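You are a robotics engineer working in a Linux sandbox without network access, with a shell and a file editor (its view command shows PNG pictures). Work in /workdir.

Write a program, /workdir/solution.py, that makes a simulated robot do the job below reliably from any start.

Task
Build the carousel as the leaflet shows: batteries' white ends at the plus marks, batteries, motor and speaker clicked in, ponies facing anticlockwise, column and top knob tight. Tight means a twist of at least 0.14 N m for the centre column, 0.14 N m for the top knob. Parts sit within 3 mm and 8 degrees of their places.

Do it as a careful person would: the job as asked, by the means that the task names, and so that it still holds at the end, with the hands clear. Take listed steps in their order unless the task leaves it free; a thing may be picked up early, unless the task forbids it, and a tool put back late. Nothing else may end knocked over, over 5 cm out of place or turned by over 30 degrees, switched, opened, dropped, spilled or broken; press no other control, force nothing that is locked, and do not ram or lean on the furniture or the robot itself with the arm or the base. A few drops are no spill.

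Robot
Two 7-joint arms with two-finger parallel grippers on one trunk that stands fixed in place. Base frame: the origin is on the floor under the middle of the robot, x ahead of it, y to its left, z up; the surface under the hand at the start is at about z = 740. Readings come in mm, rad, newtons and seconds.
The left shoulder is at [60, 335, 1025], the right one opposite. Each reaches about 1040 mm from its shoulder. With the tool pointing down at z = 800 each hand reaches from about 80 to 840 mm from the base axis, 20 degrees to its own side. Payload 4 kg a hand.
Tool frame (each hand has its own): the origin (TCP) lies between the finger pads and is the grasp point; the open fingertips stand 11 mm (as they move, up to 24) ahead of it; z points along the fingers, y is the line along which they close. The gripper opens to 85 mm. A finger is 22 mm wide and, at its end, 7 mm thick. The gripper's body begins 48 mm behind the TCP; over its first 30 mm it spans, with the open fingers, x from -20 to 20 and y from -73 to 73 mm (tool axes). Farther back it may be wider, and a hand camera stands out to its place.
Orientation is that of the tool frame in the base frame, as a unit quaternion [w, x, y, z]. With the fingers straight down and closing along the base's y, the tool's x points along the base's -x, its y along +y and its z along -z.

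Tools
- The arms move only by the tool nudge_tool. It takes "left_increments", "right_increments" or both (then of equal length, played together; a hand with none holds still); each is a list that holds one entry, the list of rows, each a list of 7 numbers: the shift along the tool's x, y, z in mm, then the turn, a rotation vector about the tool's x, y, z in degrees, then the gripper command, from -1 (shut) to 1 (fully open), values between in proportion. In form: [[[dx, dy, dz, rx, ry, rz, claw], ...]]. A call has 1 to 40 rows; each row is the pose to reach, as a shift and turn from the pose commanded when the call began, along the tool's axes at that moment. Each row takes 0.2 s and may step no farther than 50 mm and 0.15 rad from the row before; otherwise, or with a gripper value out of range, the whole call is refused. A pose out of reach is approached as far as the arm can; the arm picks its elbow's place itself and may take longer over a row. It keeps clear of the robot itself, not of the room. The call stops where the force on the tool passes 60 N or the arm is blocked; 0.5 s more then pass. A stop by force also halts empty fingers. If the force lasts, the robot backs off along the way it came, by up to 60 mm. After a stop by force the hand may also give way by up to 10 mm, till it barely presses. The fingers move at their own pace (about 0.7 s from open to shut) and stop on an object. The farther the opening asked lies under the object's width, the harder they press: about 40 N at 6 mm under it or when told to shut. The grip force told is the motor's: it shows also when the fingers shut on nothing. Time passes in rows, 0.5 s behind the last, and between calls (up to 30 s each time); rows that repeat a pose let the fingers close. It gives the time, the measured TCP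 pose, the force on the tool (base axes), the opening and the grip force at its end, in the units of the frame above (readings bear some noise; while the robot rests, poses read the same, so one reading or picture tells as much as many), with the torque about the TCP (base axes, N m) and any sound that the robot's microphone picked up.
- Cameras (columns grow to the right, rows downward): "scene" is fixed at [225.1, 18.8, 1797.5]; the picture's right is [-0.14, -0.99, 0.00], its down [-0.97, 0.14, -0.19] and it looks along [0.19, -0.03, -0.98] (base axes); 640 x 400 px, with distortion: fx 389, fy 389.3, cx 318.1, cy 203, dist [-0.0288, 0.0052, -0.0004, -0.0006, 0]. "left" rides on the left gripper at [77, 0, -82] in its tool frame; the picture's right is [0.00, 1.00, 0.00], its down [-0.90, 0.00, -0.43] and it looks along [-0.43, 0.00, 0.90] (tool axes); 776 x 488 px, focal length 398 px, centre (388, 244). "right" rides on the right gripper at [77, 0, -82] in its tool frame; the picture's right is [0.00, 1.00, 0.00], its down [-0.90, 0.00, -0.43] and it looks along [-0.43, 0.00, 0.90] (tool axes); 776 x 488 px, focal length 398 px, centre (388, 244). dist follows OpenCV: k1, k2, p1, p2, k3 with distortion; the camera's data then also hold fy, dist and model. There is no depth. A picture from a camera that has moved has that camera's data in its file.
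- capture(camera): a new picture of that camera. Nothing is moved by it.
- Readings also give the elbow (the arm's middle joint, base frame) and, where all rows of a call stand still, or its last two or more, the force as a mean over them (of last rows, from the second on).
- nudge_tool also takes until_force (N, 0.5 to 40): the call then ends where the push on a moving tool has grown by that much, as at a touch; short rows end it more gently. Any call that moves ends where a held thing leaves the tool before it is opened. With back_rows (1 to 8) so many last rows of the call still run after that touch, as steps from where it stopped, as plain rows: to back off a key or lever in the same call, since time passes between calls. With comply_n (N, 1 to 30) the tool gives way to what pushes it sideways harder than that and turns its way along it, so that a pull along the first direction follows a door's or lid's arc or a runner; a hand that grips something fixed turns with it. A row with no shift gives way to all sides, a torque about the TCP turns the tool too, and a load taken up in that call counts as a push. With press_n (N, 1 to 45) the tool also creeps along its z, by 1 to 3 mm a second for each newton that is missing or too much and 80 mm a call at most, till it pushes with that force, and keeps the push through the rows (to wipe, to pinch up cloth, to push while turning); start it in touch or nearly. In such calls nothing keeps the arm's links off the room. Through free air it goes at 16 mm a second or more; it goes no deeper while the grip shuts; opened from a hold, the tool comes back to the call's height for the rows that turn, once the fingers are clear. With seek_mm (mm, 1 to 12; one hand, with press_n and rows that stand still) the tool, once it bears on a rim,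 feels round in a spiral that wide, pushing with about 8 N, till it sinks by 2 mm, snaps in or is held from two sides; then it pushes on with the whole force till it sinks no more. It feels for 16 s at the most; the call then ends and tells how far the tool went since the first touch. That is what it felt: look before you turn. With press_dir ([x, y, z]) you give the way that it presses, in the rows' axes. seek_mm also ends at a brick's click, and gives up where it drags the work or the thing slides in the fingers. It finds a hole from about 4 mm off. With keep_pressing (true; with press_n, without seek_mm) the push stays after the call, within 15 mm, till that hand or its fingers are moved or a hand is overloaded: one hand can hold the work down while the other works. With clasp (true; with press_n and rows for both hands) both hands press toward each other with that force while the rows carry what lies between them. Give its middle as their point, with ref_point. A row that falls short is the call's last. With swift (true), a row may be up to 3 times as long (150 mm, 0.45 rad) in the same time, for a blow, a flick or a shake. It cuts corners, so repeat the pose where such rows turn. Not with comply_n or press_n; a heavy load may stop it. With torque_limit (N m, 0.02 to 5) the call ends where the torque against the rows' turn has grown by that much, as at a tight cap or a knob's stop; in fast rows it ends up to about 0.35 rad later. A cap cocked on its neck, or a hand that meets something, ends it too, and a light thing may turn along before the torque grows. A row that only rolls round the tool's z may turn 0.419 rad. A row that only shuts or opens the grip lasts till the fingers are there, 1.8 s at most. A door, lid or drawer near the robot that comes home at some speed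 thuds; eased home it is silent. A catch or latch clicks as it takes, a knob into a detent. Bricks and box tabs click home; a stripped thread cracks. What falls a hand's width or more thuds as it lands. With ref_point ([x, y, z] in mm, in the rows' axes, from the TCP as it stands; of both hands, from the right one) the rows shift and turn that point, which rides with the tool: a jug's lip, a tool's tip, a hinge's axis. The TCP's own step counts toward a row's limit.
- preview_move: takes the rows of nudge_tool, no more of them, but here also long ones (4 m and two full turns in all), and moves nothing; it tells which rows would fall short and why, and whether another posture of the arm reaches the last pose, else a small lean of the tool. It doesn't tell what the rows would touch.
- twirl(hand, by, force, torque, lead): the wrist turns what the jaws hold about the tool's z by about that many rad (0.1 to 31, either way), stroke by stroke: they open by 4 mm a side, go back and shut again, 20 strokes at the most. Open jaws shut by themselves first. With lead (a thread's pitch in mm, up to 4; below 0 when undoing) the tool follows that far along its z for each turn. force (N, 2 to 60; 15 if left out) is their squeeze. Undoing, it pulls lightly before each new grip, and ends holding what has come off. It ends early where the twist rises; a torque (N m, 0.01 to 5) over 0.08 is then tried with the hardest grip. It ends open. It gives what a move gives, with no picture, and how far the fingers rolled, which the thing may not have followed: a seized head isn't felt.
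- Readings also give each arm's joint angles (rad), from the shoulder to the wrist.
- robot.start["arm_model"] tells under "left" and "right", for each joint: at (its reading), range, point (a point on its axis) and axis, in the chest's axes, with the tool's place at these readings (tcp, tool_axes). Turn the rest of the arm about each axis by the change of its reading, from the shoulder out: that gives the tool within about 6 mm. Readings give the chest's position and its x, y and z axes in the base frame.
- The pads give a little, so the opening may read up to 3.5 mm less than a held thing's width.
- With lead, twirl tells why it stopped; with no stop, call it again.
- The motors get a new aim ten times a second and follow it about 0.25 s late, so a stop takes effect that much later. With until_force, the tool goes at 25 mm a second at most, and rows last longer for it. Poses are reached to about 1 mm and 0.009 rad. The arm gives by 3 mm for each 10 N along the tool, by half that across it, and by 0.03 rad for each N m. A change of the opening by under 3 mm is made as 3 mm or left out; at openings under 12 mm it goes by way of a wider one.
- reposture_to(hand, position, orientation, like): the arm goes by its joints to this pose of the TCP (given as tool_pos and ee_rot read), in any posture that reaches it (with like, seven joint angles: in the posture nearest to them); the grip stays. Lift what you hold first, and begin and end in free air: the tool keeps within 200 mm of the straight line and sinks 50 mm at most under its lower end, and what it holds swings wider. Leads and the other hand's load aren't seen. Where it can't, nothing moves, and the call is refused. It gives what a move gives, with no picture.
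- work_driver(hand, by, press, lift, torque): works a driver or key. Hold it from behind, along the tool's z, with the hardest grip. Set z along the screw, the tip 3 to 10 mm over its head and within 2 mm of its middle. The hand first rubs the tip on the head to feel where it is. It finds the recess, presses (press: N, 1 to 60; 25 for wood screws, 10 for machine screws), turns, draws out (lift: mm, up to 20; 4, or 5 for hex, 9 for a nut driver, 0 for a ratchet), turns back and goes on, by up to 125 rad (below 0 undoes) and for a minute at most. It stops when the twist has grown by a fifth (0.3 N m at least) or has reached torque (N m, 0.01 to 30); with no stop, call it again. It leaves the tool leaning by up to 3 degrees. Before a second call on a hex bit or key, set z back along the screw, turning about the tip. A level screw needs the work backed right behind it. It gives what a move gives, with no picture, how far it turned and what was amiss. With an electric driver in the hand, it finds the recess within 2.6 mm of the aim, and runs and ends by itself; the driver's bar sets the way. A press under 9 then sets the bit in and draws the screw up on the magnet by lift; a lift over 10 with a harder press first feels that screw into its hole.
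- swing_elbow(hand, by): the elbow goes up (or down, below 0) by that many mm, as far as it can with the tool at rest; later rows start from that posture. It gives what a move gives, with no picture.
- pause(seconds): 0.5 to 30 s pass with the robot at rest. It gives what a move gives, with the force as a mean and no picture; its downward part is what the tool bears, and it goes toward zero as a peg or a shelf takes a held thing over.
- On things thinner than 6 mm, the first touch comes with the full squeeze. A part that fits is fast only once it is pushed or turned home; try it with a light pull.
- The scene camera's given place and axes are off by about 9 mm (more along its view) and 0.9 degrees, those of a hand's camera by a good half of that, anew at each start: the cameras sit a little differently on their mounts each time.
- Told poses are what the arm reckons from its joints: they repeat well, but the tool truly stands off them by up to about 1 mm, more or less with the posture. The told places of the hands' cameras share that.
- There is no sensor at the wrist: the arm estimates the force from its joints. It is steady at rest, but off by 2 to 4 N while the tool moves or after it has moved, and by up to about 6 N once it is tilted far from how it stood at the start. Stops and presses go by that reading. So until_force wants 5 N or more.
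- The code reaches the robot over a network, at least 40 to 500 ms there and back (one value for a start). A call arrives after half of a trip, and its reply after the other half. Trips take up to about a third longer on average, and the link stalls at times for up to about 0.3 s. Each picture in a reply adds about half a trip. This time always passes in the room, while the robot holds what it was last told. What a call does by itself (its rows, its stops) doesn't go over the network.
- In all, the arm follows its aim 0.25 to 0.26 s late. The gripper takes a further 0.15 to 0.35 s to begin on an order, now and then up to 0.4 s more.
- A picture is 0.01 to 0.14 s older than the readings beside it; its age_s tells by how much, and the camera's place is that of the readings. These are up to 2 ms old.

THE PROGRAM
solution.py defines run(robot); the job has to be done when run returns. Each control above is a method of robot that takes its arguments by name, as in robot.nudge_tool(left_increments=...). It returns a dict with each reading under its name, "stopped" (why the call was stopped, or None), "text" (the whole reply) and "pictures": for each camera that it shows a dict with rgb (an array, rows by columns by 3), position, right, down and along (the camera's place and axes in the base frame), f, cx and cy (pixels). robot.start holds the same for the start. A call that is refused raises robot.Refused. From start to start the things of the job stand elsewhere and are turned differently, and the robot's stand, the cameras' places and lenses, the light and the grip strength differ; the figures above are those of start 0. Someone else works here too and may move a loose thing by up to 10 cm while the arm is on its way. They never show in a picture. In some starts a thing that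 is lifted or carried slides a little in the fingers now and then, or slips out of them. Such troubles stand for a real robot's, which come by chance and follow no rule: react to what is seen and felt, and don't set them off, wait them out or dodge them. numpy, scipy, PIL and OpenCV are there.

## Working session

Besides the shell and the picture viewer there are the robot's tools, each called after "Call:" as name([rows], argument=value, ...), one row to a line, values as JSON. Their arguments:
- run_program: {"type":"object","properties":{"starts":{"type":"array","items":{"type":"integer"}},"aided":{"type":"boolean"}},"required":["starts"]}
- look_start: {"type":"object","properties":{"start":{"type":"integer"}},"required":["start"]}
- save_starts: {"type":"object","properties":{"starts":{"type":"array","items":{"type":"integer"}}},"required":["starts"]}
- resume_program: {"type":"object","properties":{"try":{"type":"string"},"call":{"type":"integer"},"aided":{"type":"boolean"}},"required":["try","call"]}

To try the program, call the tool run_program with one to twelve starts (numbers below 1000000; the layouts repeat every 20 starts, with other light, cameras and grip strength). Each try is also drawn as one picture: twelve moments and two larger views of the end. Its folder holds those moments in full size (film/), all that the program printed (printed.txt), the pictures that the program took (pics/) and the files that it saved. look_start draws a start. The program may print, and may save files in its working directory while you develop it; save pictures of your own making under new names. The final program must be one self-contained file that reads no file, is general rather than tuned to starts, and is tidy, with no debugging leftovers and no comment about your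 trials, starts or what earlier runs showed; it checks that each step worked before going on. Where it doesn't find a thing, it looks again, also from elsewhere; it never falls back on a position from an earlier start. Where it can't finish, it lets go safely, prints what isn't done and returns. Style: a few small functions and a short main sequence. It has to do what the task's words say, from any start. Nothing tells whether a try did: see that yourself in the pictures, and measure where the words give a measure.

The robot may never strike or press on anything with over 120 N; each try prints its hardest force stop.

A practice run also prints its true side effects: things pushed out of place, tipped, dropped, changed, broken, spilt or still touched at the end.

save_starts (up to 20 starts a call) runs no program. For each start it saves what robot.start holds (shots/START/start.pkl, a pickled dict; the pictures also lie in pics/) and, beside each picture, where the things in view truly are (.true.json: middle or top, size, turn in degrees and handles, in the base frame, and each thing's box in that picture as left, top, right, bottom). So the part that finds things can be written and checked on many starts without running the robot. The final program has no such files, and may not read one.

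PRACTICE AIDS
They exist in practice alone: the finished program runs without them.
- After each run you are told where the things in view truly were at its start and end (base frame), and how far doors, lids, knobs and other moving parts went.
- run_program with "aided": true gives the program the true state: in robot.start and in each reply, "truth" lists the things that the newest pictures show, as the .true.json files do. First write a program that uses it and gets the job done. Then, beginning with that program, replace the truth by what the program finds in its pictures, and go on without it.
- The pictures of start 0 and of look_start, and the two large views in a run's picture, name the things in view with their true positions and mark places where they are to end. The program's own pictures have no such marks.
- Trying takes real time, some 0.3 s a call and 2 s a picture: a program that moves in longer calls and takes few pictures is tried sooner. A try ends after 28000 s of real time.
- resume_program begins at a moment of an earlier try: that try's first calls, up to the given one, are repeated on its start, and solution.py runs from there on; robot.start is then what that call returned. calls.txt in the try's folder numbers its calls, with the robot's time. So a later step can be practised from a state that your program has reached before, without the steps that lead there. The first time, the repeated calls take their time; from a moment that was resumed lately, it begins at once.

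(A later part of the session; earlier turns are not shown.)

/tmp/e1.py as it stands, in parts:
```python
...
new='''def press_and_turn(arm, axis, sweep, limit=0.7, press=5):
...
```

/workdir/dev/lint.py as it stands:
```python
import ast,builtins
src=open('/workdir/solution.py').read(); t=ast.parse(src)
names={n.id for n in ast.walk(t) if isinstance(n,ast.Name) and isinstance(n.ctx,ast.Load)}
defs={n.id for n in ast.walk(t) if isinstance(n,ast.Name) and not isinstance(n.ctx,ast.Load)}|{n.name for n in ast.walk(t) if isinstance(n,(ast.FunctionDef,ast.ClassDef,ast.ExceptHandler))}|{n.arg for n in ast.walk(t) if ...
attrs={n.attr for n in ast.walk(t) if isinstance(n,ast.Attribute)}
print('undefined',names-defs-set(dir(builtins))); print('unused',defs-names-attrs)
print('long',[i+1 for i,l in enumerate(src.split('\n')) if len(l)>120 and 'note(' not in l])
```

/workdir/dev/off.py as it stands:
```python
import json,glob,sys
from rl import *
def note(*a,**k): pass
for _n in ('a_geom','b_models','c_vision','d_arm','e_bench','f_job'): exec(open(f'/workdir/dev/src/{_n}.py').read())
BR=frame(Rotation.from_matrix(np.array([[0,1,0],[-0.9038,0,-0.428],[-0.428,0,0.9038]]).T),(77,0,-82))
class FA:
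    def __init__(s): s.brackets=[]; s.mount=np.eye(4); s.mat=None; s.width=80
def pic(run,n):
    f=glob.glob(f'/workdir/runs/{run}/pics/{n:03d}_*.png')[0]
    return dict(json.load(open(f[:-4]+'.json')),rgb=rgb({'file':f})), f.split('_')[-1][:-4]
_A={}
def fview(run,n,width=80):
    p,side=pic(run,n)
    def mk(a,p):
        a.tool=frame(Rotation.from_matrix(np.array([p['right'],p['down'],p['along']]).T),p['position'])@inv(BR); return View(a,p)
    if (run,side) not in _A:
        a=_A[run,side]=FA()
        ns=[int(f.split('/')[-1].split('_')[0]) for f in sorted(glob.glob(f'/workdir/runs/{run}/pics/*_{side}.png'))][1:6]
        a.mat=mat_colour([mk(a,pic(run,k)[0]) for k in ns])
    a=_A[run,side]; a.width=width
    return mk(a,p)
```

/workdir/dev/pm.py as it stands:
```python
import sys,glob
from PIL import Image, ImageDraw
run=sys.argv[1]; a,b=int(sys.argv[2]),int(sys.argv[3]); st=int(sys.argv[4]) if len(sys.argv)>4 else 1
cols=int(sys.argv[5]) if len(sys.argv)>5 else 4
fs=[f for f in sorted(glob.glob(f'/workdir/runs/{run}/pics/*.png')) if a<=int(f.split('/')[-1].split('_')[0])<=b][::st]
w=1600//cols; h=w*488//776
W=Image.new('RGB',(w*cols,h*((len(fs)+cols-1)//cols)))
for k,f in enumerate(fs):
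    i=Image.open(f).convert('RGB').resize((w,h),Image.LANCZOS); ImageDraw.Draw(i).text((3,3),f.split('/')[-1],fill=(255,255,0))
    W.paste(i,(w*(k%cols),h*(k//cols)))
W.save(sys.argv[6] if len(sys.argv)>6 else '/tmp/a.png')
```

```bash
cd /workdir/dev; python ver.py 063_start237:547:157 063_start238:609:-37 063_start239:622:-32 063_start240:554:-59 063_start242:614:-84 063_start243:487:41 && cp /tmp/a.png /tmp/v4.png; ls ../runs/063_start237/pics/*.png | xargs -n1 basename | tr '\n' ' '; python pm.py 063_start237 20 110 1 7 /tmp/b1.png
```

```text
063_start237 83 0.9107625231031705
063_start238 59 0.9628028941873452
063_start239 74 0.9565657900533017
063_start240 70 0.9621994876232164
063_start242 69 0.8860525007906745
063_start243 66 0.9278194614087129
000_left.png 000_right.png 000_scene.png 005_left.png 007_left.png 010_left.png 012_left.png 014_left.png 018_right.png 020_right.png 023_right.png 025_right.png 027_right.png 030_right.png 032_right.png 035_right.png 037_right.png 043_left.png 045_left.png 048_left.png 050_left.png 054_right.png 057_right.png 065_right.png 068_right.png 070_right.png 074_right.png 083_left.png 086_left.png 088_left.png 090_left.png 093_left.png 095_left.png 097_left.png 099_left.png 101_left.png 106_right.png 108_right.png 110_right.png 113_right.png 115_right.png 119_left.png 121_left.png 123_left.png 126_left.png 128_left.png 136_left.png 146_left.png 148_left.png 156_left.png 166_left.png 169_left.png 177_left.png 184_left.png 190_right.png 197_right.png 208_right.png 210_right.png 218_right.png 225_right.png 228_left.png 231_left.png 238_left.png 245_left.png 249_right.png 256_right.png 262_right.png 268_right.png 275_right.png 282_right.png 288_right.png 296_right.png 305_right.png 309_left.png 317_left.png 324_left.png 326_left.png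 335_left.png 342_left.png 345_left.png 348_left.png 350_left.png 353_left.png 356_left.png 359_left.png 361_left.png 363_left.png 367_left.png 369_left.png 372_left.png 374_left.png 384_left.png 391_left.png 393_left.png 401_left.png 409_left.png 411_left.png 419_left.png 426_left.png 430_right.png 439_right.png 446_right.png 449_left.png 458_left.png 465_left.png 467_left.png 470_left.png 477_left.png 484_left.png 486_left.png 495_left.png 502_left.png 504_left.png 511_left.png 517_left.png 523_left.png 528_left.png 534_left.png 541_left.png 547_left.png 553_left.png 561_left.png 567_left.png 572_left.png 578_left.png 584_left.png 592_left.png 598_left.png 603_left.png 609_left.png 614_left.png 619_left.png 625_left.png 630_left.png 635_left.png 640_left.png 649_left.png 
```

View /tmp/v4.png

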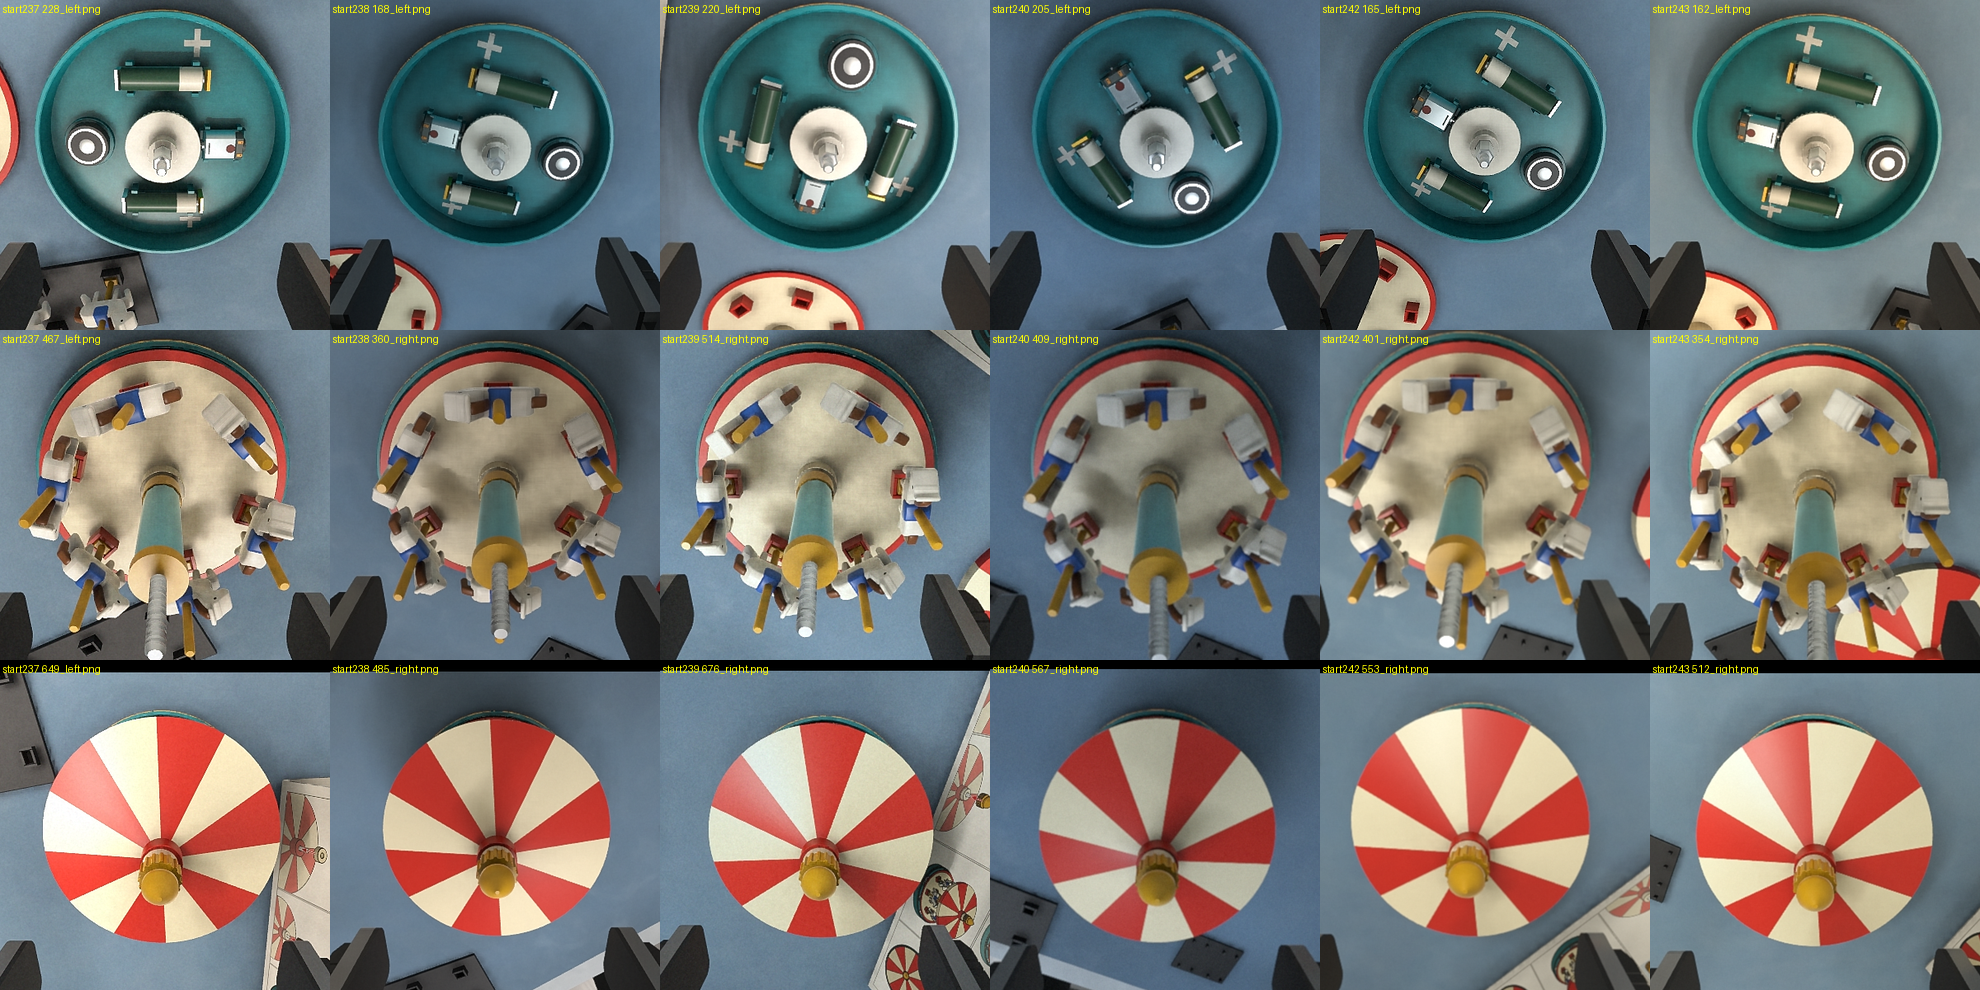

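View /tmp/b1.png

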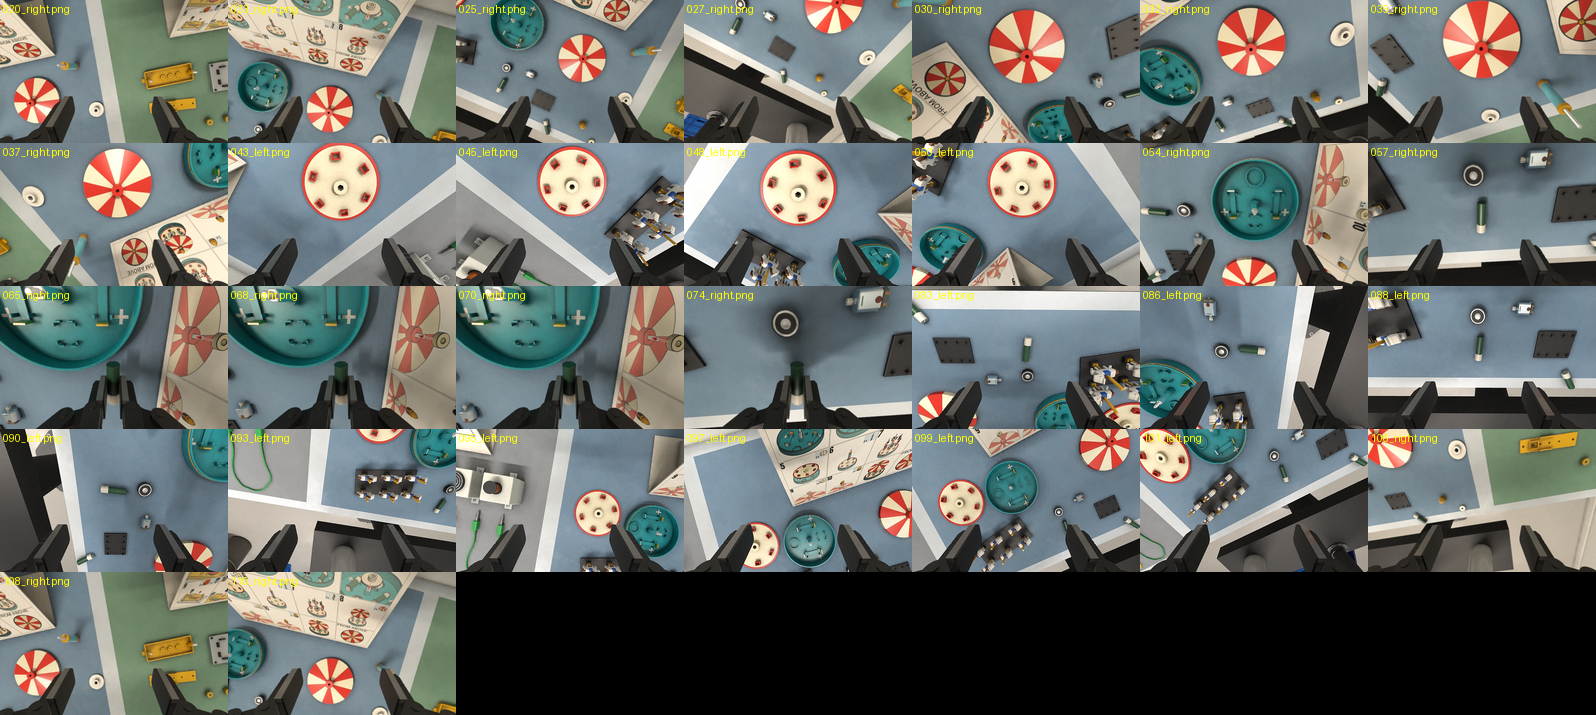

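```bash
cd /workdir/dev; python pm.py 063_start237 335 392 1 4 /tmp/b2.png; cmp /workdir/solution.py /workdir/runs/063_start237/solution.py && echo same; grep -n "note(\|open(\|truth\|pickle\|imwrite\|TODO\|debug" /workdir/solution.py; grep -n "#" /workdir/solution.py; sed -n 1,60p /workdir/solution.py; wc -l /workdir/solution.py
```

```text
same
28:# ---------------------------------------------------------------- poses
91:# ---------------------------------------------------------------- shapes
92:# A curve is an array of samples: point, tangent, the way it faces (zero: all ways), radius of a rod round it.
93:# A solid is the array of the corners of a convex body.
174:# ---------------------------------------------------------------- the kit
175:# Colours are told against the blue mat: log(red / green), log(blue / green), log(brightness), then their spreads.
199:# How red, green, blue, log(red / green) and log(blue / green) change across an edge.
422:# Turns that a part's colours do not tell apart.
425:# A round rim fits at any turn, so the fit of these parts is begun from several.
452:# ---------------------------------------------------------------- seeing
718:# ---------------------------------------------------------------- the arms
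858:# ---------------------------------------------------------------- the bench
975:# ---------------------------------------------------------------- getting about
1051:# ---------------------------------------------------------------- finding things
1212:# ---------------------------------------------------------------- choosing a grip
1398:# ---------------------------------------------------------------- handling
1603:# ---------------------------------------------------------------- the job
"""Builds the toy carousel with two arms, guided by the hand cameras.

Lengths are in mm, angles in degrees and forces in N. Poses are 4 x 4 matrices in the robot's base frame.
Each part has its origin at the middle of its underside, with z up.
"""
from contextlib import suppress
from copy import copy
from dataclasses import dataclass, field, replace
from functools import cache
from itertools import islice, pairwise, product

import cv2
import numpy as np
from numpy.linalg import inv, norm
from scipy.spatial.transform import Rotation

TABLE = 740.0


class Trouble(Exception):
    """Something did not work out, and may be tried again."""


class Failure(Exception):
    """The job cannot be finished."""


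# ---------------------------------------------------------------- poses

def frame(rotation, place=(0, 0, 0)):
    T = np.tile(np.eye(4), np.shape(place)[:-1] + (1, 1))
    T[..., :3, :3], T[..., :3, 3] = rotation.as_matrix(), place
    return T


def pose(x=0.0, y=0.0, z=0.0, yaw=0.0, pitch=0.0, roll=0.0):
    return frame(Rotation.from_euler("ZYX", [yaw, pitch, roll], degrees=True), (x, y, z))


def lattice(xs, ys, zs):
    """Unturned poses at all these places."""
    return frame(Rotation.identity(), np.stack(np.meshgrid(xs, ys, zs), axis=-1).reshape(-1, 3))


def about(pivot, T):
    """The motion T, turning about a point other than the origin."""
    return pose(*pivot) @ T @ inv(pose(*pivot))


def from_step(step):
    """The pose for a shift and a rotation vector."""
    return frame(Rotation.from_rotvec(step[..., 3:], degrees=True), step[..., :3])


def to_step(T):
    return np.r_[T[:3, 3], Rotation.from_matrix(T[:3, :3]).as_rotvec(degrees=True)]


def apply(T, points):
    return np.asarray(points) @ T[:3, :3].T + T[:3, 3]
1718 /workdir/solution.py
```

View /tmp/b2.png

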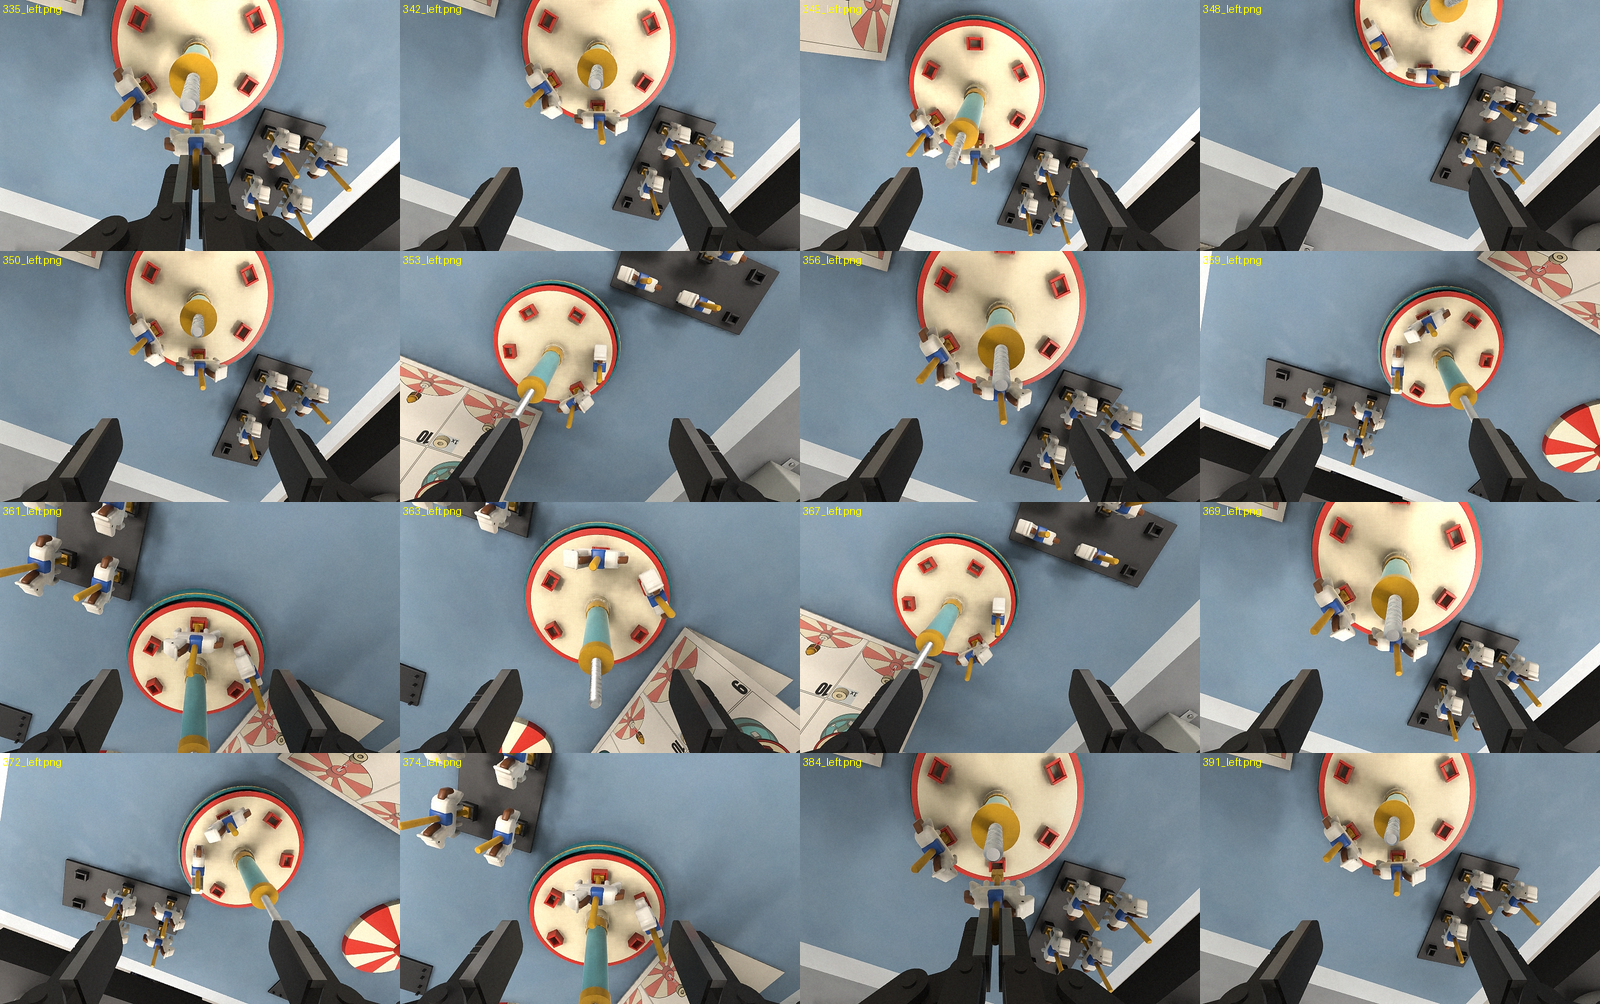

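Call:
run_program(starts=[244,245])

```text
start 244: the program ran to its end; ended at 1105 s after 476 calls; force stops 0; side effects: none; picture: runs/064_start244/film.png
truly, at the start (base frame, mm): carousel base middle [587.0, 153.0, 768.0], turned -90.0 degrees; crown gear middle [420.0, -292.0, 748.0], turned 61.0 degrees; turntable middle [630.0, 425.0, 748.0], turned -141.0 degrees; pony middle [401.0, 461.0, 787.0], turned -112.0 degrees; pony middle [377.0, 400.0, 787.0], turned -112.0 degrees; pony middle [352.0, 338.0, 787.0], turned -112.0 degrees; pony middle [448.0, 442.0, 787.0], turned -112.0 degrees; pony middle [423.0, 381.0, 787.0], turned -112.0 degrees; pony middle [399.0, 320.0, 787.0], turned -112.0 degrees; striped canopy middle [615.0, -54.0, 760.0], turned 23.0 degrees; collar middle [360.0, 73.0, 744.0], turned 27.0 degrees; battery middle [357.0, 189.0, 747.0], turned -147.0 degrees; battery middle [474.0, 15.0, 747.0], turned -160.0 degrees; carousel motor middle [442.0, -67.0, 747.0], turned -116.0 degrees; speaker middle [426.0, 156.0, 746.0], turned -140.0 degrees; centre column middle [459.0, -149.0, 801.0], turned -71.0 degrees
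truly, at the end (base frame, mm): carousel base middle [589.0, 155.0, 768.0], turned -96.0 degrees; turntable middle [589.0, 155.0, 778.0], turned 144.0 degrees; striped canopy middle [589.0, 155.0, 872.0], turned 21.0 degrees; collar middle [589.0, 155.0, 896.0], turned 47.0 degrees; top knob middle [589.0, 155.0, 915.0], turned -95.0 degrees; bridge plate middle [497.0, -495.0, 746.0], turned -93.0 degrees; pony stand middle [400.0, 391.0, 747.0], turned -112.0 degrees; green plug middle [527.0, 730.0, 747.0], turned -90.0 degrees; winch case middle [597.0, -490.0, 763.0], turned -88.0 degrees
Trouble: the fingers missed the turntable.
The centre column is tight, at a twist of 0.25 N m.
The top knob is tight, at a twist of 0.17 N m.
The carousel is built.

start 245: the program ran to its end; ended at 1103 s after 494 calls; force stops 0; side effects: none; picture: runs/064_start245/film.png
truly, at the start (base frame, mm): carousel base middle [595.0, 105.0, 768.0], turned 92.0 degrees; crown gear middle [305.0, 264.0, 748.0], turned -75.0 degrees; turntable middle [593.0, 405.0, 748.0], turned 60.0 degrees; pony middle [362.0, 472.0, 787.0], turned -79.0 degrees; pony middle [374.0, 408.0, 787.0], turned -79.0 degrees; pony middle [387.0, 343.0, 787.0], turned -79.0 degrees; pony middle [411.0, 482.0, 787.0], turned -79.0 degrees; pony middle [423.0, 417.0, 787.0], turned -79.0 degrees; pony middle [436.0, 352.0, 787.0], turned -79.0 degrees; striped canopy middle [613.0, -88.0, 760.0], turned -5.0 degrees; collar middle [457.0, 31.0, 744.0], turned -109.0 degrees; battery middle [457.0, -127.0, 747.0], turned -93.0 degrees; battery middle [328.0, -250.0, 747.0], turned -31.0 degrees; carousel motor middle [277.0, 138.0, 747.0], turned 9.0 degrees; speaker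 middle [451.0, 182.0, 746.0], turned 137.0 degrees; centre column middle [502.0, -210.0, 801.0], turned -109.0 degrees
truly, at the end (base frame, mm): carousel base middle [596.0, 108.0, 768.0], turned 85.0 degrees; turntable middle [596.0, 108.0, 778.0], turned 25.0 degrees; pony middle [547.0, 86.0, 816.0], turned -65.0 degrees; striped canopy middle [597.0, 108.0, 872.0], turned 21.0 degrees; collar middle [596.0, 108.0, 896.0], turned -118.0 degrees; top knob middle [596.0, 108.0, 915.0], turned 59.0 degrees; bridge plate middle [447.0, -495.0, 746.0], turned -93.0 degrees; pony stand middle [398.0, 412.0, 747.0], turned -79.0 degrees; winch case middle [547.0, -490.0, 763.0], turned -88.0 degrees; green plug middle [477.0, 730.0, 747.0], turned -90.0 degrees
Trouble: the fingers missed the motor.
The centre column is tight, at a twist of 0.28 N m.
The top knob is tight, at a twist of 0.19 N m.
The carousel is built.
```

```bash
cd /workdir/dev; python ver.py 064_start244:588:154 064_start245:596:107 && cp /tmp/a.png /tmp/v5.png; python pm.py 064_start244 155 185 1 6 /tmp/m1.png; python pm.py 064_start245 112 150 1 6 /tmp/m2.png; python -c "
from PIL import Image
a,b=Image.open('/tmp/m1.png'),Image.open('/tmp/m2.png'); W=Image.new('RGB',(1600,a.height+b.height+10)); W.paste(a,(0,0)); W.paste(b,(0,a.height+10)); W.save('/tmp/m.png')"; cmp /workdir/solution.py /workdir/runs/064_start245/solution.py && echo same; python lint.py
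```

```text
064_start244 64 0.9102131397660548
064_start245 60 0.9295170107983554
same
undefined set()
unused {'__init__', '_', 'run'}
long []
```

View /tmp/v5.png

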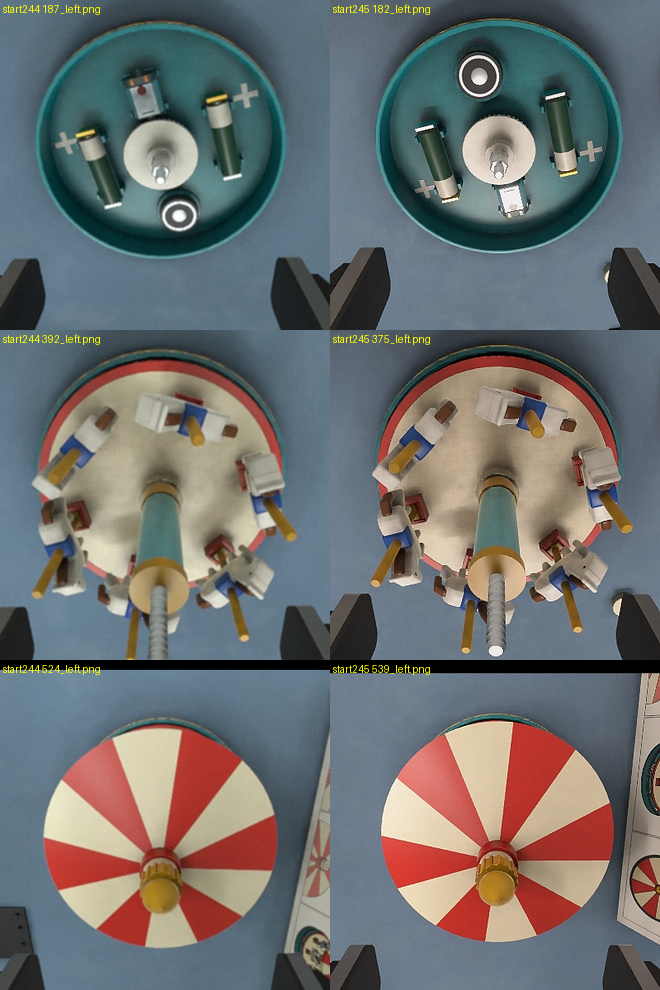

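View /tmp/m.png

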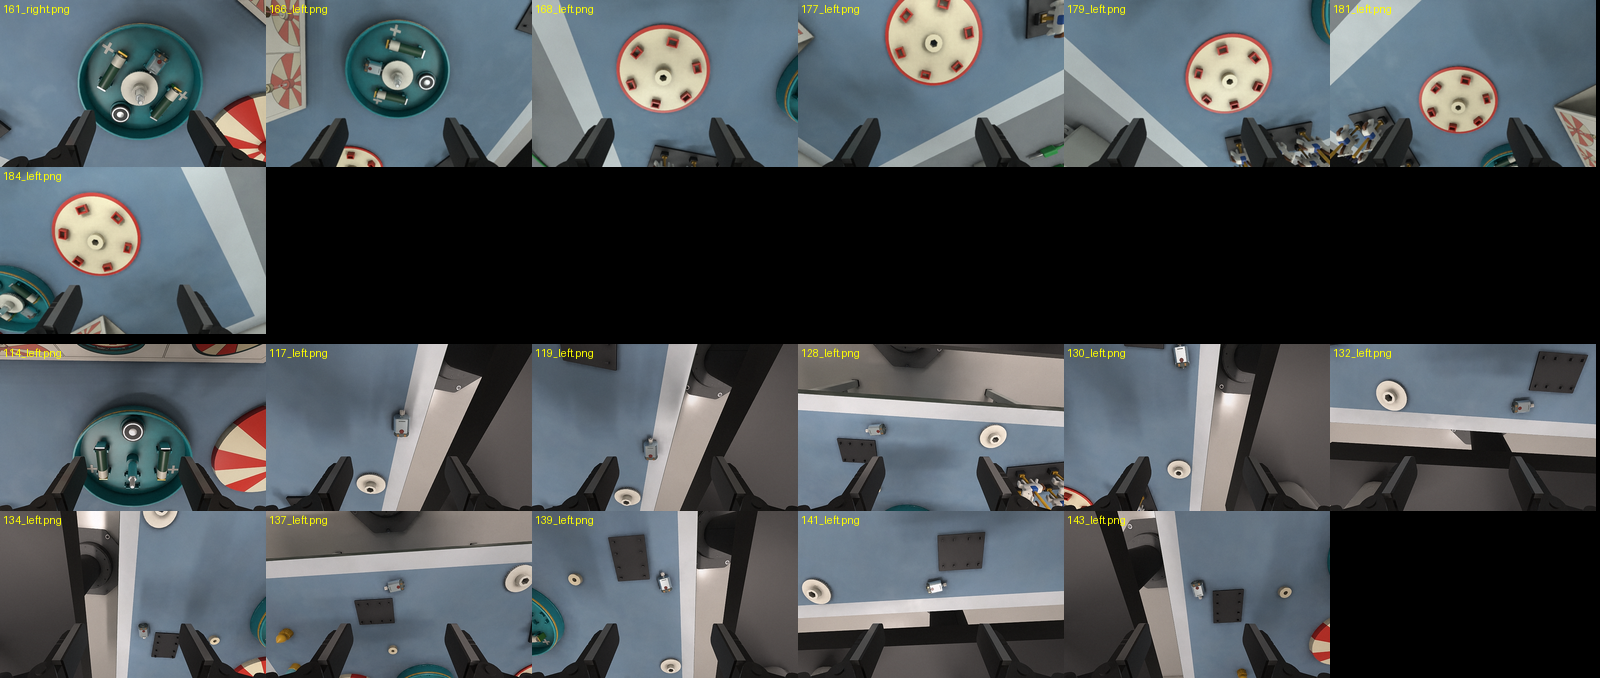

